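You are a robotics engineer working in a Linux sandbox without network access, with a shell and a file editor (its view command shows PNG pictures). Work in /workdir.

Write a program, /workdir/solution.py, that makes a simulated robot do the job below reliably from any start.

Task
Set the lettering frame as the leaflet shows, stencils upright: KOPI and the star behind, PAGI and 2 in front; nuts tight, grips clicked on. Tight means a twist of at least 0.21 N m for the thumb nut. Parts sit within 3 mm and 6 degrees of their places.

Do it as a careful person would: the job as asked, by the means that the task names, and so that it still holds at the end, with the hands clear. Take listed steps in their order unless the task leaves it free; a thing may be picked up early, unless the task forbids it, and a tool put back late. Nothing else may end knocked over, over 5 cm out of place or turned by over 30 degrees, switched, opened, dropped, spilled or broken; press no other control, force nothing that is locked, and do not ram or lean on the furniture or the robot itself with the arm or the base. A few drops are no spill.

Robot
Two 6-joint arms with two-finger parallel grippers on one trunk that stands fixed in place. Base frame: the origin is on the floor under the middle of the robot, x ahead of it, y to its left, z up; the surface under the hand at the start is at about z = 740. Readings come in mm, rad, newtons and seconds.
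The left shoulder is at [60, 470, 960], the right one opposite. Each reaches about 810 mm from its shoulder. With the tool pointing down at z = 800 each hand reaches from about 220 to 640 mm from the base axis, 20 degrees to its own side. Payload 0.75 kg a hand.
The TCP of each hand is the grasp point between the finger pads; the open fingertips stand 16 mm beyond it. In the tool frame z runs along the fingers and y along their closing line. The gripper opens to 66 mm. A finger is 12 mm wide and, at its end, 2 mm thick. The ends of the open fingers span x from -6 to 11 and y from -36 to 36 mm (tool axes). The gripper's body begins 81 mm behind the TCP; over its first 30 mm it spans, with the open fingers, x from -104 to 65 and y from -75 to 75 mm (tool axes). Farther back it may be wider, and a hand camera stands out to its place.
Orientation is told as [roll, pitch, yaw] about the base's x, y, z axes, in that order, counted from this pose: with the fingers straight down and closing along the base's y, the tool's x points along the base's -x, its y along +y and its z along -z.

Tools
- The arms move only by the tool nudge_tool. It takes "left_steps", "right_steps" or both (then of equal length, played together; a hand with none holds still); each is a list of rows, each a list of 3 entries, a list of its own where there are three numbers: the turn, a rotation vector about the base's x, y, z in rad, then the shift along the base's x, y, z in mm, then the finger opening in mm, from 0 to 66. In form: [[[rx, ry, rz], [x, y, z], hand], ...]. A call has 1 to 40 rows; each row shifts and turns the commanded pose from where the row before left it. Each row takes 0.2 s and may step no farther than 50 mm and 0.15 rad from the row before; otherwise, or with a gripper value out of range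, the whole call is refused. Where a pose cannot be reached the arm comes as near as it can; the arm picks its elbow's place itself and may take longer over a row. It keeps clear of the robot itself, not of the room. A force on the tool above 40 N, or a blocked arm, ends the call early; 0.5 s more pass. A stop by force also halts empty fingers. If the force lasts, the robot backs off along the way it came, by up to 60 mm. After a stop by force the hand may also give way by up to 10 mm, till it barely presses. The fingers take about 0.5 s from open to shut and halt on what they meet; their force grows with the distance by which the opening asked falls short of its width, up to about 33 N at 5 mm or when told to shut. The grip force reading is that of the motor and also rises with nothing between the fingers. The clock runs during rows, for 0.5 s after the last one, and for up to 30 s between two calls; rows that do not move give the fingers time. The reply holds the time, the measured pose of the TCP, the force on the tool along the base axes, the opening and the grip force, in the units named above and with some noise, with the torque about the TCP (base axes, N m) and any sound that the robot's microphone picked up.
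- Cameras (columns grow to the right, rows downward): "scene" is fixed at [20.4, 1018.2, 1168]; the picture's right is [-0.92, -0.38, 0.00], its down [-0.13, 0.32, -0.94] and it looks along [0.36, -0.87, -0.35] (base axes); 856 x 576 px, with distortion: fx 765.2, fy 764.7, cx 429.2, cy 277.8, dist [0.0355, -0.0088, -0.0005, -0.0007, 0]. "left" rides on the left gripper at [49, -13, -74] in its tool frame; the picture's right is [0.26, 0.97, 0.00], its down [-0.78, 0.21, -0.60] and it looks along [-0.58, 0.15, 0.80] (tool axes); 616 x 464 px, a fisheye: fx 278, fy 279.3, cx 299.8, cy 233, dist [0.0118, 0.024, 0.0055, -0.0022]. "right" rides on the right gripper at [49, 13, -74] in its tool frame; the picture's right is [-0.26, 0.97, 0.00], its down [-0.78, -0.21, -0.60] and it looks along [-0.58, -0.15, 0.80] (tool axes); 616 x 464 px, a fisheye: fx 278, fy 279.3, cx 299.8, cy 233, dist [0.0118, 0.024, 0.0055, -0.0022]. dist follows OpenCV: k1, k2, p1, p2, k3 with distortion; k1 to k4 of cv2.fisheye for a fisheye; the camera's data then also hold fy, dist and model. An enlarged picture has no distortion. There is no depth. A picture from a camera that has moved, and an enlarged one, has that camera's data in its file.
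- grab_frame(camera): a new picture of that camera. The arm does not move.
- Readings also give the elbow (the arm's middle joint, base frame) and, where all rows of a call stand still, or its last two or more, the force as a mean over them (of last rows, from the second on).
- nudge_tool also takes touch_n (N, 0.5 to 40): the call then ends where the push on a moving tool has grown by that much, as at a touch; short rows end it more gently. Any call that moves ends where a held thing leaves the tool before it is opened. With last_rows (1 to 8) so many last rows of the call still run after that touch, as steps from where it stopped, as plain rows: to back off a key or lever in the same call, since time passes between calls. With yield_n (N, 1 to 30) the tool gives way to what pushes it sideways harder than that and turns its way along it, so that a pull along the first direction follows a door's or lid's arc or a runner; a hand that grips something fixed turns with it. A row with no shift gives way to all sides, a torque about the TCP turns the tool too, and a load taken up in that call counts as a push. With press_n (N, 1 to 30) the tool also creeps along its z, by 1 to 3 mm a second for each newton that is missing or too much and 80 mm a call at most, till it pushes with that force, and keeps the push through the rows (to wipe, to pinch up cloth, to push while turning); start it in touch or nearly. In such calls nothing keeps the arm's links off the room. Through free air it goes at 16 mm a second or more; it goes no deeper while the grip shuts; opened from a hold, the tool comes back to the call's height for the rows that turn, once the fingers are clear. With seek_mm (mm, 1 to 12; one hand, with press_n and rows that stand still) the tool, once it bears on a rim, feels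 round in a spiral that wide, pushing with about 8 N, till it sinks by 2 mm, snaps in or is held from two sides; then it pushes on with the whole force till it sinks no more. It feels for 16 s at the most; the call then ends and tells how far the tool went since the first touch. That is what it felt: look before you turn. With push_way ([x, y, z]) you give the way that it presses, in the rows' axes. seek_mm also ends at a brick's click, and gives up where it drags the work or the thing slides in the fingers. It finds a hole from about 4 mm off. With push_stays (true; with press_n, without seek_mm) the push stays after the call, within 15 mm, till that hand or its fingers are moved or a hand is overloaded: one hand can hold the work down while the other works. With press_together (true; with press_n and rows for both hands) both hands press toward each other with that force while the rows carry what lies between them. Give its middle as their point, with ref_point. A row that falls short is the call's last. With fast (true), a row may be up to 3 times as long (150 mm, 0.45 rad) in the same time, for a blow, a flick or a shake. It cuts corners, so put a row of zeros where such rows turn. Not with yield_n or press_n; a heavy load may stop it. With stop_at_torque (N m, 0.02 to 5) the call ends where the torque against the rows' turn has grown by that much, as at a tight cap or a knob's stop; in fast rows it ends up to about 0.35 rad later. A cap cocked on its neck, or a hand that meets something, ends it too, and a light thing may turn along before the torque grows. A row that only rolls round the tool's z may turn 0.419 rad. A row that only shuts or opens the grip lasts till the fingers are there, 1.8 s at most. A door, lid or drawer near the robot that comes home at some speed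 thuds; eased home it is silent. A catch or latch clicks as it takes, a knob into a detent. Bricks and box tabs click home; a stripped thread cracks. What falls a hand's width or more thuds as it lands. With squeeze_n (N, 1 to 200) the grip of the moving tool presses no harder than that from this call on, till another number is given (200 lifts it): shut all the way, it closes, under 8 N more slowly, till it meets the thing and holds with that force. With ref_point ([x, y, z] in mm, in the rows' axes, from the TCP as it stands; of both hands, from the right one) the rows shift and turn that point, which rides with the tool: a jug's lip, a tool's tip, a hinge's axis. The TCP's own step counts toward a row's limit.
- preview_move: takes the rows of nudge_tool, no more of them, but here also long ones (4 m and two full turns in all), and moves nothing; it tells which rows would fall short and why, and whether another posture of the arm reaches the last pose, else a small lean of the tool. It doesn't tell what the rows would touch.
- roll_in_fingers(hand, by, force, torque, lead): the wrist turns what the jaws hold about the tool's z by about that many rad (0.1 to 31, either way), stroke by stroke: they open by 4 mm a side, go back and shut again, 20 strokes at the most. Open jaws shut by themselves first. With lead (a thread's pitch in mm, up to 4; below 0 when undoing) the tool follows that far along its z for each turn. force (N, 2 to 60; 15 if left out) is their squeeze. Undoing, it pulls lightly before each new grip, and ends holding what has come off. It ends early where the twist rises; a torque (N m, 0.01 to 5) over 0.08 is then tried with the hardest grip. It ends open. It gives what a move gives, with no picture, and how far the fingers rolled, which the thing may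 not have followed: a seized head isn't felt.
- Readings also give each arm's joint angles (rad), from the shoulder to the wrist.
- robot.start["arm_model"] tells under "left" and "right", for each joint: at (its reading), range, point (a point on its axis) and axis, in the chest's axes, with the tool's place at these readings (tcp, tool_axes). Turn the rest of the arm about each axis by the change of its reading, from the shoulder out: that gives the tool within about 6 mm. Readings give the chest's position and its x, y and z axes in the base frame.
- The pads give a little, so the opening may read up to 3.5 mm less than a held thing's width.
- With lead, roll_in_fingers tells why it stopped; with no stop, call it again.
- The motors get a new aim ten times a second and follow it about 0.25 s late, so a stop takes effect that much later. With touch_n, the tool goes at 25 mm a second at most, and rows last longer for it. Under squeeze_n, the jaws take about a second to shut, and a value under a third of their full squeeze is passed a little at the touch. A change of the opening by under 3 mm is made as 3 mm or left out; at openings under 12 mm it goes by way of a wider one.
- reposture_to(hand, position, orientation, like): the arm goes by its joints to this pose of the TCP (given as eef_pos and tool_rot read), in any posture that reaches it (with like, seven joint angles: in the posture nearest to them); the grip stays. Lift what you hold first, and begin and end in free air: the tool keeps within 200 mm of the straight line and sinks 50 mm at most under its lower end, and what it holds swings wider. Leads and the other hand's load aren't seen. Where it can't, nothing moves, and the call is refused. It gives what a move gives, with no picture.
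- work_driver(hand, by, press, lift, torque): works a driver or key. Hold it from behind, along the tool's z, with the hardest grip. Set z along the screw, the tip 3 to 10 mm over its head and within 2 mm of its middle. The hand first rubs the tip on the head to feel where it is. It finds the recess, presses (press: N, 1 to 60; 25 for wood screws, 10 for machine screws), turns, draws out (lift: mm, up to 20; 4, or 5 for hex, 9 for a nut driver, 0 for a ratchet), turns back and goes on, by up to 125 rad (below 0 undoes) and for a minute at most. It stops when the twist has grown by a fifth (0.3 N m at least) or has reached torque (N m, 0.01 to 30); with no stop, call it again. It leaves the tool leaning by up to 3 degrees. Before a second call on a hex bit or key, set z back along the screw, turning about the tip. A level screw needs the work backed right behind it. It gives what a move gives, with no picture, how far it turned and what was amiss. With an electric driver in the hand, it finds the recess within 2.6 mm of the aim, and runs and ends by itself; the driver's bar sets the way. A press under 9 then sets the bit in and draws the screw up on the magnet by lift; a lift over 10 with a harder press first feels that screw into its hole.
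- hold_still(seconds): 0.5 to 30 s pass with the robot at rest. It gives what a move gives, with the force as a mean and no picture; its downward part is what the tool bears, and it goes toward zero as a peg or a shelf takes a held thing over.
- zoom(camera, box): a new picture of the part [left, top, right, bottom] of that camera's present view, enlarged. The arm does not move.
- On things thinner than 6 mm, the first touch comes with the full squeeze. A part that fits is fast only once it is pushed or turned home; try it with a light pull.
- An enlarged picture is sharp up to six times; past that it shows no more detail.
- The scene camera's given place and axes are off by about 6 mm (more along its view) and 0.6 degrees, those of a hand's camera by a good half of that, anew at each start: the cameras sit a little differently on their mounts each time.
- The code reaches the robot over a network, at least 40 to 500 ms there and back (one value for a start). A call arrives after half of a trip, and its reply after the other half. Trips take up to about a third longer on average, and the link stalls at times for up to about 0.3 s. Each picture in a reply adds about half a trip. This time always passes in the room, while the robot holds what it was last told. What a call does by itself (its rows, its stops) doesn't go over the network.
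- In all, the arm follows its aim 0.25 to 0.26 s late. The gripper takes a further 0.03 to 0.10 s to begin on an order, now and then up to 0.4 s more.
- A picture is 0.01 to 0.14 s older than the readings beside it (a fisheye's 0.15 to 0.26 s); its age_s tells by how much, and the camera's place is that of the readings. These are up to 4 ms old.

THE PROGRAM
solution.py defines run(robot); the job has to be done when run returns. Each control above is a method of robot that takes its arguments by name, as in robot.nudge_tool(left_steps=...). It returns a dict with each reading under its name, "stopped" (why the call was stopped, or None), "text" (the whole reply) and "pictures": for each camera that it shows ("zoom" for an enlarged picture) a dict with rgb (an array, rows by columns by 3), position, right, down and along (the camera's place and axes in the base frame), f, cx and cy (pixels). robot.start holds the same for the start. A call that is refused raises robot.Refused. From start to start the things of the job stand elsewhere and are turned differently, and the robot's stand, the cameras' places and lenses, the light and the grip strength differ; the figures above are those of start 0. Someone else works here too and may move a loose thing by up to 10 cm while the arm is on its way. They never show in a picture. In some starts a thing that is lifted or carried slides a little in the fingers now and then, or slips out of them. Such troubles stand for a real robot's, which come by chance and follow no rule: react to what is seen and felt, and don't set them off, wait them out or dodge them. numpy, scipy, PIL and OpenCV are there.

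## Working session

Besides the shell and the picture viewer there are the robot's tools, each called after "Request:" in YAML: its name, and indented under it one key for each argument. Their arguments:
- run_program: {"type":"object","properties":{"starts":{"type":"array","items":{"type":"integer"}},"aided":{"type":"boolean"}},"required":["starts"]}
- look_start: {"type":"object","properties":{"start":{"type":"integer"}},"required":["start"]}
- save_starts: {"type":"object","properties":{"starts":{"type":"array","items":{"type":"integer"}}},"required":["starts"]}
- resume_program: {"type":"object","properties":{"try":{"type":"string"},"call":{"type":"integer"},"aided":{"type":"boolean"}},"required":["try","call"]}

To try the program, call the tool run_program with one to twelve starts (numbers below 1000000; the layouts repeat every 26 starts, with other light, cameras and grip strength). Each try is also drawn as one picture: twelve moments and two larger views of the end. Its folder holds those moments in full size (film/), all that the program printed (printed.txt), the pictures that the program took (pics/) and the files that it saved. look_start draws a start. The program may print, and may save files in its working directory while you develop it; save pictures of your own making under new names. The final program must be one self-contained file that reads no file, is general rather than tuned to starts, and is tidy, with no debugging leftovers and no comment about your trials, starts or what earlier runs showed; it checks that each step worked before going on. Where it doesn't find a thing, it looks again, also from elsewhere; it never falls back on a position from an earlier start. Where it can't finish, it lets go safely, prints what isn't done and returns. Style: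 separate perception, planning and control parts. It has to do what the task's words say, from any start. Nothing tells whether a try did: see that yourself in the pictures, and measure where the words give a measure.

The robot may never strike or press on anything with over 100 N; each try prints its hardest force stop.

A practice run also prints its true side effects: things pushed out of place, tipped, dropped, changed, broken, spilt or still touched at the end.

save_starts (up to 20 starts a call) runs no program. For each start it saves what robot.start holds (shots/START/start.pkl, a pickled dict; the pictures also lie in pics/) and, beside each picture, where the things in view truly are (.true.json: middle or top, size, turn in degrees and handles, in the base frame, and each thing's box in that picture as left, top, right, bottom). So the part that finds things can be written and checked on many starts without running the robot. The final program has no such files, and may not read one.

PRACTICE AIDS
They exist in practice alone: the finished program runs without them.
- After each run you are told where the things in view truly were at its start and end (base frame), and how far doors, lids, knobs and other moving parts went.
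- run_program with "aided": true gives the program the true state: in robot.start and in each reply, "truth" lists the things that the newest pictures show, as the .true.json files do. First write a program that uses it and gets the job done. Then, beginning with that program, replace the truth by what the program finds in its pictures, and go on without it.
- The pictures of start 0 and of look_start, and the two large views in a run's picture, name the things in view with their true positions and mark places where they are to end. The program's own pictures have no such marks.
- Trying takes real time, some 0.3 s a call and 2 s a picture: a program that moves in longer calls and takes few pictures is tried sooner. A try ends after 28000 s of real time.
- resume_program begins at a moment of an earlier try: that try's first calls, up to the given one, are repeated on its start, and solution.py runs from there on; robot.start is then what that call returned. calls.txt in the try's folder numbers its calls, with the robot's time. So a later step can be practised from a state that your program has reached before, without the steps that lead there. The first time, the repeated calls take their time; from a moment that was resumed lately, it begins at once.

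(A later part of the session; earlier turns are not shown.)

```bash
cd /workdir && cat src/h_arm.py src/i_work.py | grep -v '^$'
```

```text
# =====================================================================================
# Control: the arms
# =====================================================================================
OPEN = 66.0
JOINT_STIFFNESS = np.array([75, 265, 235, 58, 125, 9]) * 1e3      # N mm / rad
JOINT_JITTER = np.array([2, 3.5, 5.5, 2.4, 4.5, 3.2]) * 1e-3
class Trouble(Exception):
    """A step did not work."""
class Link:
    """The calls to the robot, and its newest readings."""
    def __init__(self, robot):
        self.robot, self.readings, self.snaps = robot, robot.start, 0
    def call(self, name, **arguments):
        try:
            self.readings = getattr(self.robot, name)(**arguments)
        except self.robot.Refused as refusal:
            raise Trouble(f"the robot refused a call ({refusal})") from refusal
        sounds = [line for line in self.readings["text"].splitlines() if line.startswith("heard")]
        self.snaps += any("snap" in line or "click" in line for line in sounds)
        if sounds: say('  ',sounds,'t',self.readings['time']) #DEV
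        return self.readings
    def pose(self, side):
        angles = Rotation.from_euler("xyz", self.readings[side + "_tool_rot"])
        return pose(self.readings[side + "_eef_pos"], angles.as_matrix() @ TOOL_DOWN)
    def picture(self, side):
        return self.robot.grab_frame(camera=side)["pictures"][side]
    def zoom(self, side, pixels):
        """An enlarged picture of the square around these pixels."""
        low, high = pixels.min(0), pixels.max(0)
        half = np.clip((high - low).max() / 2, 50, 200)
        middle = np.clip((low + high) / 2, half, np.array([615, 463]) - half)
        corners = np.r_[middle - half, middle + half].astype(int).tolist()
        return self.robot.zoom(camera=side, box=corners)["pictures"]["zoom"]
class Lag:
    """Learns how far the tool's reading trails its aim.
    The parts are an offset between the aim and the robot's own command (6), each joint's friction against
    its last turn (6) and the sag under the weight of the arm and of the hand (7).
    """
    def __init__(self, chain, reading):
        self.chain, self.way = chain, np.zeros(6)
        self.state = np.r_[0, 0, -7, turn_vector(TOOL_DOWN.T @ reading[:3, :3]),
                           np.array([2.2, 16.4, 6.5, 2.8, 3.9, 3, 3, 16, -22, 2, 0, 14, 2.7]) * 1e-3]
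        self.covariance = np.diag(np.r_[3, 3, 4, np.array([10, 10, 5, 1, 4, 2, 1, 1.5, 1, 5, 5, 6, 3, 2, 4, 2]) * 1e-3] ** 2)
    def slopes(self, q):
        tool, jacobian = self.chain.forward(q)
        wrist = (carried_over(tool[:3, :3] @ self.chain.wrist_in_tool) @ jacobian)[2] / 500
        upper = np.eye(6)[1] * np.sin(q[1] + self.chain.shoulder_zero)
        joints = np.c_[np.diag(self.way), np.diag(wrist)[:, 1:3], upper, np.diag(jacobian[2] / 200 - 2.5 * wrist)[:, 1:5]]
        return np.c_[block_diag(np.eye(3), tool[:3, :3]), jacobian @ joints], jacobian
    def expect(self, q, step=0):
        """The lag at these joint angles, reached by this step."""
        self.way = np.clip(self.way + step / 0.004, -1, 1)
        return self.slopes(q)[0] @ self.state
    def forget(self, shift, angle):
        self.covariance[:6, :6] += np.linalg.inv(spread(shift, angle))
    def learn(self, q, lag):
        self.forget(0.15, 0.0005)
        slopes, jacobian = self.slopes(q)
        noise = jacobian * JOINT_JITTER ** 2 @ jacobian.T + np.linalg.inv(spread(0.2, 0.0005))
        surprise = lag - slopes @ self.state
        if surprise @ np.linalg.solve(slopes @ self.covariance @ slopes.T + noise, surprise) > 45:
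            say('  SURPRISE',surprise*[1,1,1,57,57,57]) #DEV
            self.forget(norm(surprise[:3]) + 0.1, norm(surprise[3:]) + 0.001)
        gain = self.covariance @ slopes.T @ np.linalg.inv(slopes @ self.covariance @ slopes.T + noise)
        self.state += gain @ surprise
        self.covariance -= gain @ slopes @ self.covariance
def paced(poses, shift, angle):
    """Poses along a path, evenly spaced and no farther apart than this, easing in and out."""
    steps = [gap(b, a) for a, b in zip(poses, poses[1:])]
    marks = np.r_[0, np.cumsum([max(norm(s[:3]) / shift, norm(s[3:]) / angle, 1e-6) for s in steps])]
    count = int(marks[-1]) + 1
    weights = np.r_[0.5, np.ones(count - 1), 0.5] if count > 2 else np.ones(count)
    spaced = []
    for mark in np.cumsum(weights) / weights.sum() * marks[-1]:
        k = min(np.searchsorted(marks, mark), len(steps)) - 1
        spaced.append(moved(poses[k], steps[k] * min((mark - marks[k]) / (marks[k + 1] - marks[k]), 1)))
    return spaced
class Arm:
    """Moves one hand to true poses; its joints are soft, so it aims past them by what it trails."""
    def __init__(self, link, calibration, side):
        self.link, self.calibration, self.side = link, calibration, side
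        self.chain, self.aim, self.asked = calibration.chains[side], link.pose(side), OPEN
        self.lag = Lag(self.chain, self.aim)
        self.load, self.grip, self.width = None, None, 0    # the part held, the tool's pose in its axes, its width
        self.source = None                                  # the tool's pose where it took that part
    @property
    def reading(self):
        return self.link.pose(self.side)
    @property
    def joints(self):
        return self.chain.solve(self.reading)
    @property
    def tool(self):
        return self.calibration.tool(self.side, self.reading)
    @property
    def opening(self):
        return self.link.readings[self.side + "_opening"]
    @property
    def force(self):
        return np.array(self.link.readings[self.side + "_contact_force"])
    @property
    def moment(self):
        return np.array(self.link.readings[self.side + "_moment"])
    def yielding(self, point):
        """The tool's step for each newton that pushes it down at this point."""
        jacobian = self.chain.forward(self.joints)[1]
        return -jacobian @ ((carried_over(point - self.tool[:3, 3]) @ jacobian)[2] / JOINT_STIFFNESS)
    def resting_twist(self):
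        """The torque about the vertical once the arm has come to rest."""
        return np.mean([self.link.call("hold_still", seconds=0.5)[self.side + "_moment"][2] for _ in range(2)])
    def send(self, aims, openings, **options):
        """Plays the aims as rows; returns why the robot stopped early, or None."""
        rows = []
        for aim, opening in zip(aims, openings):
            step = gap(aim, self.aim)
            count = int(max(norm(step[:3]) / 49, norm(step[3:]) / 0.148)) + 1
            rows += [[(step[3:] / count).tolist(), (step[:3] / count).tolist(), float(opening)]] * count
            self.aim, self.asked = aim, opening
        for first in range(0, len(rows), 40):
            stopped = self.link.call("nudge_tool", **{self.side + "_steps": rows[first:first + 40]}, **options)["stopped"]
            ALOG.append(dict(side=self.side,aim=self.aim,reading=self.reading,way=self.lag.way.copy(),state=self.lag.state.copy(),force=self.force,moment=self.moment,opening=self.opening,stopped=stopped,t=self.link.readings['time'],n=len(rows),load=self.load is not None,learn=False)) #DEV
            if stopped:
                say('  stopped:',stopped[:200]) #DEV
                self.lose_aim()
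                return stopped
        return None
    def lose_aim(self):
        """After the robot has changed its command by itself."""
        self.aim = moved(self.reading, self.lag.expect(self.joints))
        self.lag.forget(8, 0.03)
    def aims(self, tools):
        """What to command so that the tool goes through these poses."""
        aims, before = [], self.joints
        for tool in tools:
            reading = self.calibration.reading(self.side, tool)
            q = self.chain.solve(reading)
            aims.append(moved(reading, self.lag.expect(q, q - before)))
            before = q
        return aims
    def follow(self, tools, opening=None, speed=40, free=True, **options):
        """Goes through the poses; free tells that the hand will touch nothing."""
        aims = self.aims(paced([self.tool] + list(tools), speed, min(speed / 250, 0.14)))
        stopped = self.send(aims, [self.asked if opening is None else opening] * len(aims), **options)
        miss = gap(self.tool, tools[-1])
        if not stopped and (norm(miss[3:]) > 12 * DEG or free and norm(miss[:3]) > 25):
            say('  FELL SHORT',miss*[1,1,1,57,57,57]) #DEV
            self.lose_aim()
            return "fell short"
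        if free and not stopped:
            self.lag.learn(self.joints, gap(self.aim, self.reading))
            ALOG[-1]['learn']=True;ALOG[-1]['err']=gap(self.tool,tools[-1]) #DEV
        return stopped
    def settle(self, tool, side=1.0, height=2.0, angle=1.0 * DEG, tries=8):
        """Goes to a pose close by and corrects itself till it is this near; returns why it was stopped, or None."""
        for attempt in range(tries):
            miss = gap(self.tool, tool)
            if max(norm(miss[:2]) / side, abs(miss[2]) / height, norm(miss[3:]) / angle) < 1 + 0.1 * attempt:
                break
            if attempt > 1 and norm(miss[:3]) > 7:
                self.lag.forget(8, 0.03)
                say('  BLOCKED',miss*[1,1,1,57,57,57]) #DEV
                return "blocked"
            stopped = self.follow([tool], speed=12)
            if stopped:
                return stopped
        return None
    def press(self, point, force, floor):
        """Bears down at a point, step by step up to this force, till a snap is heard or the tool sinks to the floor."""
        start, give, snaps, offset = self.tool, self.yielding(point), self.link.snaps, np.zeros(6)
        for push in np.arange(3, force, min(3 / abs(give[2]), 2)):
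            stopped = self.send(self.aims([moved(start, give * push + offset)]), [self.asked])
            say('   press %.0f z%.1f'%(push,self.tool[2,3]-floor),gap(start,self.tool)[:2],self.force,self.opening) #DEV
            if stopped or self.link.snaps > snaps or self.tool[2, 3] < floor:
                break
            offset[:2] += gap(start, self.tool)[:2] / 2
        self.follow([self.tool], free=False)
    def fingers(self, opening, **options):
        return self.send([self.aim], [opening], **options)
ALOG=[] #DEV
# =====================================================================================
# Control: looking
# =====================================================================================
ROWS = {ROW_X: "KOPI*", -ROW_X: "PAGI2"}
STOCK = {STENCIL: list("".join(ROWS.values()) + "R7"), PLATE: ["plate"], KNOB: ["grip"] * 2, NUT: ["nut"] * 4}
# What each hand looks at in a survey, in the bench's axes: the frame from so far and this way, then the bench.
FRAME_LOOKS = {"left": [((0, 0), 230, (0.5, -0.3, -1)), ((-30, 60), 170, (0.8, -0.8, -1))],
               "right": [((-40, -60), 250, (0.4, 0.5, -1)), ((-50, -120), 170, (0.8, 0.8, -1))]}
BENCH_LOOKS = {"left": [(-170, -20), (-170, 130), (-170, 290), (-10, 320)],
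               "right": [(-170, -110), (-150, -270), (-150, -390), (-30, -330), (80, -270), (80, -390)]}
SURVEY_SHIFTS = ((0, 0), (45, 45), (30, -45))
class Observer:
    """The robot's two hands at the bench, moving about to keep the scene up to date."""
    def __init__(self, robot):
        self.link, start = Link(robot), robot.start
        chains = {side: Kinematics(start["arm_model"][side], np.array(start["chest position"])) for side in HANDS}
        mounts = {side: inverse(self.link.pose(side)) @ View(start["pictures"][side]).told for side in HANDS}
        self.calibration, self.scene = Calibration(chains, mounts), Scene()
        self.sight = Sight(self.calibration, self.scene)
        self.arms = {side: Arm(self.link, self.calibration, side) for side in HANDS}
        self.last_seen = {}      # by name: where a part that is missing from the scene should be looked for
        self.busy = self.arms["left"]
    def reach(self, arm):
        return Reach(self.calibration, arm.side)
    @property
    def reaches(self):
        return [self.reach(arm) for arm in self.arms.values()]
    def on_frame(self, place):
        return self.scene.frame.T @ place
    def miss(self, part, place):
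        """How far a part is from a place on the frame, in the frame's axes."""
        return gap(inverse(self.scene.frame.T) @ part.T, place)
    def ground(self):
        """A function that gives the height of what loose parts may lie on."""
        with self.scene.without(*self.scene.loose):
            heights = height_map(self.scene.bodies)
        heights = cv2.morphologyEx(heights, cv2.MORPH_OPEN, np.ones((3, 3)))
        top = BOARD_Z + (FRAME_TOP if not self.scene.fitted else PLATE_Z + 5)
        return lambda points: np.minimum(heights[map_cells(points)], top)
    def travel(self, arm, tool, opening=None, headroom=14):
        """Takes a hand, and what it holds, to a pose over everything on the way; the other hand makes room."""
        for other in self.arms.values():
            if other is not arm:
                self.park(other)
        self.busy = arm
        self.glide(arm, tool, opening, headroom)
    def glide(self, arm, tool, opening, headroom):
        points = np.vstack(hand_skin(max(arm.asked, arm.opening, opening or 0)))
        if arm.load:
            points = np.r_[points, apply(inverse(arm.grip), PART_SKINS[arm.load.shape])]
        if arm.follow(route(arm.chain, Room(self.scene), arm.tool, tool, points, headroom), opening):
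            raise Trouble("the hand was stopped on its way")
    def park(self, arm):
        home = self.calibration.stance @ pose((300, arm.chain.shoulder[1] * 0.9, 960), tool_axes(0))
        if norm(arm.tool[:3, 3] - home[:3, 3]) > 40:
            self.glide(arm, home, OPEN, 40)
    def picture(self, arm):
        """A new view from a hand's camera, placed against the bench."""
        view = self.sight.view(self.link.picture(arm.side), arm.side, arm.opening, arm.load, arm.grip)
        if not arm.load and arm.opening > 45:
            self.sight.fit_mount(view)
        if arm.side in self.sight.calibrated:
            self.sight.localise(view)
        else:
            self.sight.find_frame(view)
        logview(self,view) #DEV
        return view
    def close_up(self, arm, view, points):
        """An enlarged view of these points, from where a view was just taken."""
        return self.sight.enlarged(self.link.zoom(arm.side, view.project(points)), view)
    def look(self, arm, point, distance, direction=-Z, yaw=None, headroom=14):
        """A list with a view of a point; empty if this hand can't get one."""
        mount = self.calibration.mount(arm.side)
        tool = lookout(self.reach(arm), Room(self.scene), mount, point, distance, direction, yaw)
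        if tool is None:
            return []
        self.travel(arm, tool, OPEN, headroom)
        return [self.picture(arm)]
    def look_at(self, point, distance, slant=0.0, headroom=14):
        """The same from whichever hand is handy; the slant tips the view away from that hand's shoulder."""
        for arm in sorted(self.arms.values(), key=lambda arm: norm(arm.chain.shoulder - point) - 120 * (arm is self.busy)):
            views = self.look(arm, point, distance, slant * unit((point - arm.chain.shoulder) * (1, 1, 0)) - Z, None, headroom)
            if views:
                return views
        return []
    def inspect(self, place, distance=120):
        """Views of a place on the frame, which may have slid since it was last seen."""
        for shift, angle, farther in ((2, 0.7, 0), (8, 3, 60), (25, 8, 130)):
            self.calibration.loosen_frame(shift, angle * DEG)
            views = self.look_at(self.on_frame(place)[:3, 3], distance + farther, 0.9, 14 + shift)
            if views and views[0].placed:
                return views
        for offset in (0 * Y, 80 * Y, -80 * Y):
            if any(map(self.sight.follow_frame, self.look_at(self.scene.frame.at + offset, 330, 0.5, 60))):
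                return self.look_at(self.on_frame(place)[:3, 3], distance, 0.9, 30)
        raise Trouble("the frame is not where it was")
    def find_frame(self):
        """Finds the frame in the first picture of the left hand, or else from elsewhere."""
        start = self.link.robot.start
        views = [self.sight.view(start["pictures"][side], side, start[side + "_opening"]) for side in HANDS]
        for view in views:
            self.sight.fit_mount(view)
        self.sight.find_frame(views[0])
        for x, y in ((500, 160), (460, 20), (540, 300), (580, 100)):
            if not self.sight.calibrated:
                self.look(self.arms["left"], np.array([x, y, BOARD_Z]), 300, (0.5, 0, -1), None, 100)
        if not self.sight.calibrated:
            raise Trouble("the frame was not found")
        self.scene.kept_free = [Body(STAND, self.calibration.stance), Body(SURROUNDS, self.scene.bench.T)]
    def survey(self, shift=(0, 0)):
        """Looks over the whole bench."""
        views = []
        for side, arm in self.arms.items():
            for place, distance, direction in FRAME_LOOKS[side]:
                views += self.look(arm, apply(self.scene.frame.T, (*np.add(place, shift), 8)), distance, direction, None, 50)
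            for place in BENCH_LOOKS[side]:
                views += self.look(arm, apply(self.scene.bench.T, (*np.add(place, shift), 8)), 200, -Z, 0, 50)
        self.scene.kept_free[0].T = self.calibration.stance
        views = [view for view in views if view.side in self.sight.calibrated]
        for view in views:
            self.sight.localise(view, learn=False)
        self.take_stock(views)
    def refit(self, part, views, firm=True):
        """Fits a part to new views; True if they show it there. If firm, its height and tilt are trusted."""
        probe = Body(part.shape, part.T)
        tilt = 0.7 * DEG if firm and abs(part.T[2, 2]) > 0.995 else 4 * DEG
        with self.scene.without(part):
            merit = refit(probe, views, self.scene, spread((2.5, 2.5, 0.7 if firm else 2.5), (tilt, tilt, 5 * DEG)))
        part.merit=merit #DEV
        if merit > 0.5:
            part.T = probe.T
        return merit > 0.5
    def lose(self, part):
        self.last_seen[part.name] = part.at
        self.scene.fitted.pop(part, None)
        if part in self.scene.parts:
            self.scene.parts.remove(part)
    def missing(self, shape):
        names = list(STOCK[shape])
        for part in self.scene.parts + [arm.load for arm in self.arms.values() if arm.load]:
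            if part.name in names:
                names.remove(part.name)
        return names
    def take_stock(self, views):
        """Drops the loose parts that the views show to be gone, and adds those that the scene lacks."""
        scene = self.scene
        for part in scene.loose:
            near = [view for view in nearest_views(views, part.at, scene, 3) if norm(view.at - part.at) < 280]
            if sum(len(Outline(view, part, scene.bodies)) for view in near) > 25 and not self.refit(part, near):
                say('  gone',part.name,part.at,round(part.merit,2)) #DEV
                self.lose(part)
        ground = self.ground()
        for shape in STOCK:
            names = self.missing(shape)
            if not names:
                continue
            found = (find_plate(views, scene, ground) if shape is PLATE
                     else find_parts(shape, len(names), views, scene, ground))
            if shape is STENCIL and found:
                name_stencils(found, names, views, scene)
            for part in found:
                part.name = part.name or names[0]
            say('  found',[(p.name,p.at.round().astype(int).tolist(),int(tilt_of(p.T)/DEG)) for p in found],'of',names) #DEV
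    def find(self, name):
        """The loose parts of this name; where one has been lost, the hands look for it first."""
        def known():
            return [part for part in self.scene.loose if part.name == name]
        def lost():
            return any(name in self.missing(shape) for shape in STOCK)
        if lost() and name in self.last_seen:
            views, centre = [], self.last_seen.pop(name) * (1, 1, 0) + Z * (BOARD_Z + 8)
            for offset in (0 * X, -70 * X + 50 * Y, -70 * X - 50 * Y, 60 * X - 60 * Y, 60 * X + 60 * Y):
                views += self.look_at(centre + offset, 190, 0, 30)
                if len(views) > 1:
                    self.take_stock(views)
                if not lost():
                    break
            if lost():
                self.survey()
        for shift in SURVEY_SHIFTS:
            if not known():
                self.survey(shift)
        if not known():
            raise Trouble(f"no part '{name}' was found")
        return known()
```

```bash
cd /workdir && cat src/i_work2.py src/i_work3.py | grep -v '^$'
```

```text
# =====================================================================================
# Control: picking and placing
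# =====================================================================================
class Handler(Observer):
    """Moves parts from place to place."""
    def __init__(self, robot):
        super().__init__(robot)
        self.shunned = []        # the hops whose picks have failed in the present step
    def move(self, arm, tools, **options):
        if arm.follow(tools, **options):
            raise Trouble("the hand was stopped")
    def steady(self, arm, tool, *tolerances):
        if arm.settle(tool, *tolerances):
            raise Trouble("the hand was stopped")
    def plan(self, parts, goals, turns=(0,)):
        """The first hop of the cheapest way for one of the parts to a goal. One that lies on the frame comes first."""
        astray = [part for part in parts if (np.abs(self.miss(part, np.eye(4))[:2]) < (95, 190)).all()]
        for spots in (24, 90):
            hops = []
            for part in sorted(astray or parts, key=lambda part: norm(part.at - goals[0][0][:3, 3])):
                with self.scene.without(part):
                    hop = Planner(part, Room(self.scene), self.reaches).plan(goals, turns, self.shunned, spots)
                if hop:
                    hops.append(hop)
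                    if hop.cost < HOP_COST + 1.5:
                        break
            if hops:
                return min(hops, key=lambda hop: hop.cost)
        raise Trouble("no grip reaches")
    def confirm(self, part, view):
        """Fits a part that is about to be picked up to a close view."""
        before=part.T.copy() #DEV
        seen = self.refit(part, [view])
        say('  seen',round(part.merit,2),gap(part.T,before)[:3],'view',len(VLOG)-1) #DEV
        if not seen:
            self.lose(part)
            raise Trouble("the part is not where it was")
        reading = part.shape is STENCIL and other_reading(part, view)
        if reading:
            for other in self.scene.loose:
                if other.name == reading[0] != part.name:
                    self.lose(other)
            part.name, part.T = reading[0], part.T @ flat_pose(0, 0, 0, reading[1])
            raise Trouble("the stencil was misread")
    def pick(self, hop):
        arm, part, skew = self.arms[hop.side], hop.part, flat_pose(0, 0, 0, hop.skew)
        opening = min(hop.width + SKEW_ROOM * abs(hop.skew) + FINGER_ROOM + 5, OPEN)
        part.T = hop.pick @ inverse(skew @ hop.grip)
        way_up = unit(Z - hop.pick[2, 1] * hop.pick[:3, 1])
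        say('pick',part.name,part.at,hop.side,hop.width,angs(hop.pick),'skew',round(hop.skew/DEG),'cost',round(hop.cost,1),'last',hop.last,'t',self.link.readings['time']) #DEV
        self.travel(arm, moved(hop.pick, 36 * way_up), opening)
        self.confirm(part, self.picture(arm))
        tool = part.T @ skew @ hop.grip
        self.steady(arm, moved(tool, 16 * way_up), 2.0, 5.0, 2 * DEG)
        self.steady(arm, tool, 1.3, 1.7, 1.5 * DEG)
        miss=gap(arm.tool,tool) #DEV
        arm.fingers(0)
        say('  miss',miss[:3],'opening',arm.opening,'grip force',self.link.readings[arm.side+'_finger_force']) #DEV
        if not -4.5 < arm.opening - hop.width < 3:
            arm.fingers(opening)
            arm.follow([moved(tool, 36 * way_up)])
            self.lose(part)
            raise Trouble("the fingers did not close on the part")
        arm.load, arm.width, arm.source = part, hop.width, arm.tool
        arm.grip = centred(inverse(part.T @ skew) @ arm.tool, hop.grip)
        self.scene.parts.remove(part)
        self.move(arm, [moved(tool, 25 * Z)], speed=20)
    def check_grip(self, arm):
        """Looks at how the part sits in the fingers, and at the frame."""
        view = self.picture(arm)
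        if view.contrary:
            raise Trouble("the frame is not where it was")
        before=arm.grip #DEV
        arm.grip, merit = self.sight.fit_grip(view, arm.load, arm.grip)
        d=gap(inverse(arm.grip),inverse(before));say('  grip',round(merit,2),d[:3],d[3:]/DEG,'view',len(VLOG)-1,view.placed,round(view.share,2),view.count,view.step[:3]) #DEV
    def release(self, arm, rise=35):
        part = arm.load
        part.T, arm.load = arm.tool @ inverse(arm.grip), None
        self.scene.parts.append(part)
        arm.fingers(min(arm.width + FINGER_ROOM - 1, OPEN))
        arm.follow([moved(arm.tool, rise * Z)], speed=20)
    def place(self, arm, target):
        """Sets the part down at the pose that the function target gives."""
        part = arm.load
        self.travel(arm, moved(target() @ arm.grip, 22 * Z))
        self.check_grip(arm)
        self.steady(arm, moved(target() @ arm.grip, 10 * Z), 0.9, 3.0, 1.0 * DEG)
        miss=gap(arm.tool,moved(target() @ arm.grip, 10 * Z)) #DEV
        self.move(arm, [moved(target() @ arm.grip, -2 * Z)], speed=5, free=False)
        m=gap(arm.tool,target()@arm.grip);say('  place',target()[:3,3],angs(arm.tool),'hover miss',miss[:3],'end miss',m[:3],arm.force) #DEV
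        self.release(arm)
        part.T = target()
    def lay(self, hop):
        """Ends a hop on the board, and looks how the part lies there."""
        arm = self.arms[hop.side]
        self.place(arm, lambda: hop.rest)
        if not self.refit(hop.part, [self.picture(arm)], firm=False):
            self.lose(hop.part)
            raise Trouble("the part did not stay where it was put")
        say('  lies',round(hop.part.merit,2),gap(hop.part.T,hop.rest)[:3]) #DEV
    def bring(self, parts, goals, turns=(0,)):
        """Moves one of the parts on till a hand holds it in a grip that reaches a goal; returns that last hop."""
        for _ in range(5):
            hop = self.plan(parts, goals, turns)
            self.shunned.append(hop)
            self.pick(hop)
            self.shunned.pop()
            if hop.last:
                return hop
            self.lay(hop)
            parts = [hop.part]
        raise Trouble("the part got no nearer to its place")
    def reach_for(self, tools, opening, onward=np.eye(4)):
        """Takes a hand to the easiest of these poses at the frame; returns the arm and its pose."""
        choice = easiest(self.reaches, Room(self.scene), tools, opening, onward)
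        if choice is None:
            raise Trouble("no hand reaches there")
        arm, place = self.arms[choice[0]], inverse(self.scene.frame.T) @ choice[1]
        self.travel(arm, moved(choice[1], 30 * Z), max(opening, NUT_OPENING))
        if self.picture(arm).contrary:
            raise Trouble("the frame is not where it was")
        arm.fingers(opening)
        self.steady(arm, moved(self.on_frame(place), 15 * Z), 1.5, 4.0, 2 * DEG)
        self.steady(arm, self.on_frame(place), 1.3, 1.7, 1.5 * DEG)
        return arm, self.on_frame(place)
    def recover(self):
        """Brings the hands back to a known state after a trouble: empty and off the bench."""
        for arm in self.arms.values():
            if arm.load and arm.opening < arm.width - 8:
                arm.load.T = arm.tool @ inverse(arm.grip)
                self.lose(arm.load)
                arm.load = None
            elif not arm.load and arm.asked == 0 and arm.opening > 8:
                arm.fingers(min(arm.opening + FINGER_ROOM + 2, OPEN))
            if arm.tool[2, 3] < BOARD_Z + 70:
                arm.follow([moved(arm.tool, 20 * Z)], speed=10)
            if arm.load:
                self.travel(arm, moved(arm.source, 20 * Z))
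                arm.follow([moved(arm.source, Z)], speed=6, free=False)
                self.release(arm)
# =====================================================================================
# Control: nuts and grips
# =====================================================================================
TIGHT, TWIST = 0.21, 0.32            # N m: the twist that is asked of a nut, and the twist that it is given
class Stud:
    """A stud of the frame, and what is known of the nut on it."""
    def __init__(self, x, y):
        self.x, self.y = x, y
        self.clear()
    def clear(self):
        self.nut, self.engaged, self.tight = None, False, False
        self.height, self.yaw = NUT_START, 0.0
        self.felt = np.zeros(3)      # where the hand feels the stud, from where the camera sees it
        self.free_runs = []          # the fingers' opening and the twist's reading while the nut ran freely
    def place(self, height=None):
        return flat_pose(self.x, self.y, self.height if height is None else height, self.yaw)
    def wind(self, angle):
        self.yaw -= angle
        self.height -= LEAD * angle / (2 * np.pi)
class Fitter(Handler):
    """Puts parts over the frame's studs and pins, turns them and presses them home."""
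    @staticmethod
    def give(arm, force):
        """About how far the hand has to aim below what it touches to press with this force."""
        return force * (norm((arm.tool[:3, 3] - arm.chain.shoulder)[:2]) / 600) ** 2
    def sight_post(self, arm, shape, place):
        """Looks closely at the part in the hand and at the stud or pin that is to take it.
        Returns where the post's tip is and the direction in which the camera saw it.
        """
        post = self.on_frame(pose((*place[:2, 3], 0)))
        tip = apply(post, Z * shape.corners[:, 2].max())
        over = self.on_frame(place) @ arm.grip
        over = moved(over, Z * (tip[2] + 20 - apply(self.on_frame(place), arm.load.shape.corners)[:, 2].min()))
        self.travel(arm, sighting_pose(self.reach(arm), over, self.calibration.mount(arm.side), arm.load.shape, arm.grip, tip))
        view = self.picture(arm)
        if view.contrary:
            raise Trouble("the frame is not where it was")
        post = self.on_frame(pose((*place[:2, 3], 0)))
        held = apply(arm.tool @ inverse(arm.grip), arm.load.shape.corners)
        close = self.close_up(arm, view, np.r_[held, apply(post, 1.05 * shape.corners)])
        before=arm.grip #DEV
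        arm.grip, merit = self.sight.fit_grip(close, arm.load, arm.grip)
        d=gap(inverse(arm.grip),inverse(before));say('  grip',round(merit,2),d[:3],d[3:]/DEG,'view',len(VLOG)-1,view.placed,round(view.share,2),view.count) #DEV
        shift = self.sight.fit_post(close, shape, post)
        tip = apply(post, Z * shape.corners[:, 2].max())
        if shift is not None:
            tip += shift + gap(arm.tool, view.T @ inverse(view.mount))[:3]
        return tip, unit(tip - view.at)
    def feel_in(self, arm, shape, place):
        """Taps the part in the hand on a stud or pin till its bore drops over the tip; returns the tool's pose there.
        The first tap lands beside the bore and tells the tip's height. Each miss makes its surroundings less likely.
        """
        tip, ray = self.sight_post(arm, shape, place)
        part = self.on_frame(place)
        level = moved(part @ arm.grip, tip - apply(part, Z * arm.load.shape.corners[:, 2].min()))
        mouth = apply(inverse(arm.grip), Z * arm.load.shape.corners[:, 2].min())
        grid = level_grid((-5, 5), (-5, 5), 0, 0.25)
        aim, drift, tops = 5.5 * unit(level[:3, 1] * (1, 1, 0)), np.zeros(3), []
        for _ in range(16):
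            self.steady(arm, moved(level, aim - drift + 9 * Z), 0.6, 4.0)
            over = apply(arm.tool, mouth) - tip
            self.move(arm, [moved(level, aim - drift - (4 + self.give(arm, 5)) * Z)], speed=5, free=False)
            landed = apply(arm.tool, mouth) - tip
            say('  tap',aim[:2],over,landed,arm.force) #DEV
            if tops and landed[2] < np.median(tops) - 2.2:
                return moved(level, landed)
            if not tops:
                likely = np.exp(-0.5 * ((grid - ray * np.clip(landed[2], -2, 2) / ray[2])[..., :2] ** 2).sum(-1) / 1.2 ** 2)
                likely += 0.02
            likely *= 1 - 0.9 * ramp(np.linalg.norm((grid - landed)[..., :2], axis=-1), 1.8, 0.8)
            tops.append(landed[2])
            drift += ((landed - over) * (1, 1, 0) - drift) / (len(tops) + 0.5)
            aim = grid[np.unravel_index(ndimage.gaussian_filter(likely, 4).argmax(), likely.shape)]
        raise Trouble("the part does not go over its post")
    def start_nut(self, arm, stud):
        """Sets the nut in the hand on the stud's tip and turns it into the thread."""
        tool = self.feel_in(arm, STUD, stud.place())
        middle = (tool @ inverse(arm.grip))[:3, 3]
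        stud.felt = middle - self.on_frame(stud.place(NUT_START))[:3, 3]
        arm.follow([swung(moved(tool, -self.give(arm, 6) * Z), middle, -Z * angle) for angle in np.linspace(0, FLAT, 6)], speed=25, free=False)
        say('  nut turned',gap(arm.tool@inverse(arm.grip),pose(middle))[:3],arm.force,'felt',stud.felt) #DEV
        stud.felt[2] = 0
        stud.nut, stud.height = arm.load, NUT_START
        stud.wind(FLAT)
        self.release(arm)
        self.scene.fitted[stud.nut] = stud.place()
        self.calibration.loosen_frame()
    def check_nut(self, stud):
        """Looks whether the nut is about as far down as its turns tell; False if it is not seen on its stud."""
        for distance in (120, 165):
            views = self.inspect(stud.place(), distance)
            probes = [Body(NUT, self.on_frame(stud.place(height) @ flat_pose(0, 0, 0, yaw)))
                      for height in (stud.height, stud.height + 3.5, NUT_START) for yaw in (0, FLAT / 2)]
            with self.scene.without(stud.nut):
                merits = [refit(probe, views, self.scene, spread(2, (2 * DEG, 2 * DEG, 8 * DEG))) for probe in probes]
            miss = self.miss(probes[np.argmax(merits)], stud.place())
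            say('  nut seen',np.array(merits)*100,miss*[1,1,1,57,57,57],'view',len(VLOG)-1,'slide',self.calibration.state[SLIDE]*[1,1,57]) #DEV
            if max(merits) > 0.5 and norm(miss[:2]) < 5:
                if miss[2] > 3.5 and not stud.tight:
                    stud.height = min(stud.height + miss[2], NUT_START)
                    self.scene.fitted[stud.nut] = stud.place()
                stud.engaged |= stud.height < NUT_START - 3.5
                return True
        return False
    def swing_for(self, stud):
        with self.scene.without(stud.nut):
            swing = plan_swing(self.on_frame(stud.place(NUT_Z))[:3, 3], self.reaches, Room(self.scene))
        if swing is None:
            raise Trouble("no hand can turn the nut")
        say('swing',swing.side,round(swing.tilt/DEG),round(swing.span/DEG)) #DEV
        return self.arms[swing.side], swing
    def arc(self, stud, swing, start, end, sink=0.0):
        middle = self.on_frame(stud.place())[:3, 3] + stud.felt - sink * Z
        return [swing.tool(middle, angle) for angle in np.linspace(start, end, int(abs(end - start) / 0.14) + 2)]
    def grasp_nut(self, arm, stud, swing):
        """Shuts the fingers on a nut's flats near the start of the swing; returns how far into the swing that is."""
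        nut = self.on_frame(stud.place())
        first = wrap(swing.first - yaw_of(nut) - FLAT / 2 + 0.1, FLAT) + FLAT / 2 - 0.1
        if norm(apply(arm.tool, PAD) - nut[:3, 3]) > 12:
            self.travel(arm, self.arc(stud, swing, first, first, -20)[0], NUT_OPENING)
            self.picture(arm)
        else:
            last = wrap(swing.first - tool_angles(arm.tool)[0] - np.pi / 2) + np.pi / 2
            self.move(arm, self.arc(stud, swing, last, first))
        self.steady(arm, self.arc(stud, swing, first, first)[0], 1.2, 1.5, 1.5 * DEG)
        arm.fingers(0)
        if not 24 < arm.opening < 32:
            raise Trouble("the fingers did not close on the nut")
        return first
    def turn_nut(self, arm, stud, swing, start, end, **options):
        """Turns the hand with the nut, bearing down so that the frame stays; returns the angle and why it stopped."""
        before = tool_angles(arm.tool)[0]
        stopped = arm.follow(self.arc(stud, swing, start, end, self.give(arm, 5.5)), free=False, **options)
        if arm.opening < 20:
            raise Trouble("the nut has left the fingers")
        return wrap(before - tool_angles(arm.tool)[0] - np.pi / 2) + np.pi / 2, stopped
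    def book(self, arm, stud, angle):
        """Notes the turn of a nut that lies flat in the fingers, and has gone about this far."""
        stud.wind(angle + wrap(yaw_of(self.on_frame(stud.place())) - tool_angles(arm.tool)[0] - angle, FLAT))
        self.scene.fitted[stud.nut] = stud.place()
    def run_down(self, stud, height):
        """Turns a nut down to this height, or till it bears; True if it is then about on the plate."""
        arm, swing = self.swing_for(stud)
        stopped = None
        while stud.height > height + 0.05 and not stopped:
            first = self.grasp_nut(arm, stud, swing)
            before, centre = arm.tool, self.on_frame(stud.place())[:3, 3] + stud.felt
            last = min(swing.span, first + (stud.height - height) / LEAD * 2 * np.pi)
            angle, stopped = self.turn_nut(arm, stud, swing, first, last, speed=30, stop_at_torque=0.3)
            self.book(arm, stud, angle)
            if not stopped:
                stud.free_runs.append((arm.opening, arm.moment[2]))
                stud.felt[:2] = np.clip(stud.felt[:2] + axis_shift(before, arm.tool, centre), -4, 4)
            say('  stroke %3.0f %3.0f w%.1f h%.2f'%(first/DEG,angle/DEG,arm.opening,stud.height),'miss',gap(arm.tool,self.arc(stud,swing,last,last)[0])[:3],'felt',stud.felt[:2],'F',arm.force,'Mz %.2f'%arm.moment[2],'t',self.link.readings['time']) #DEV
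            arm.fingers(NUT_OPENING)
        self.move(arm, [moved(arm.tool, 25 * Z)])
        self.check_nut(stud)
        return stud.height < height + (3 if stopped else 0.3)
    def bear_on(self, arm, stud, swing):
        """One stroke in small steps, till the twist is there or the hold gives; returns the twist and if it gave."""
        width, idle = np.median(stud.free_runs or [(27, 0.08)], axis=0)
        angle, step, most, square = self.grasp_nut(arm, stud, swing), 4 * DEG, 0.0, False
        spot, gave = apply(arm.tool, PAD), False
        while angle < swing.span and most < TWIST and not gave:
            turned, stopped = self.turn_nut(arm, stud, swing, angle, angle + step, speed=15)
            angle += step
            twist = arm.moment[2] - np.clip(idle, 0.04, 0.1)
            if twist > TIGHT:
                twist = arm.resting_twist() - np.clip(idle, 0.04, 0.1)
            most = max(most, twist)
            if arm.opening < width + 0.6:
                self.book(arm, stud, turned * square)
                square = True
            gave = bool(stopped) or square and arm.opening > width + 0.8 or norm((apply(arm.tool, PAD) - spot)[:2]) > 7
            step = 14 * DEG if twist < 0.12 and arm.opening < width + 0.3 else 4 * DEG
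            say('   %3.0f h%.2f tw %.2f w%.1f'%(angle/DEG,stud.height,twist,arm.opening),apply(arm.tool,PAD)-spot,'gave'*int(gave)) #DEV
        arm.fingers(NUT_OPENING)
        return most, gave
    def tighten(self, stud):
        """Gives a nut its twist; returns how far it went."""
        arm, swing = self.swing_for(stud)
        top, best, slips = stud.height, 0.0, 0
        while best < TWIST and slips < 4 and stud.height > top - 1.5:
            twist, gave = self.bear_on(arm, stud, swing)
            best, slips = max(best, twist), slips + (gave or twist > TIGHT)
            if gave and best < TWIST:
                self.move(arm, [moved(arm.tool, 25 * Z)])
                self.inspect(stud.place())
        angle, stud.tight = (top - stud.height) / LEAD * 2 * np.pi, best > TIGHT + 0.03
        say('  TIGHTENED %.2f by %.0f slips %d'%(best,angle/DEG,slips),'t',self.link.readings['time']) #DEV
        if arm.tool[2, 3] < BOARD_Z + stud.height + 25:
            self.move(arm, [moved(arm.tool, 25 * Z)])
            self.check_nut(stud)
        return angle
    def put_on_pin(self, arm, seat):
        """Sets the grip in the hand over its pin and presses it as hard as the fingers hold."""
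        snaps = self.link.snaps
        self.feel_in(arm, PIN, seat)
        if self.link.snaps == snaps:
            arm.press(self.on_frame(seat)[:3, 3], 22, (self.on_frame(seat) @ arm.grip)[2, 3] - 3)
        self.release(arm)
    def push_home(self, knob, force):
        """Presses on the top of a grip with the shut fingers."""
        top = apply(knob.T, Z * KNOB.corners[:, 2].max())
        arm, tool = self.reach_for(poking_tools(top + 3 * Z), 0)
        arm.press(top, force, tool[2, 3] - 12)
        self.move(arm, [moved(tool, 25 * Z)])
```

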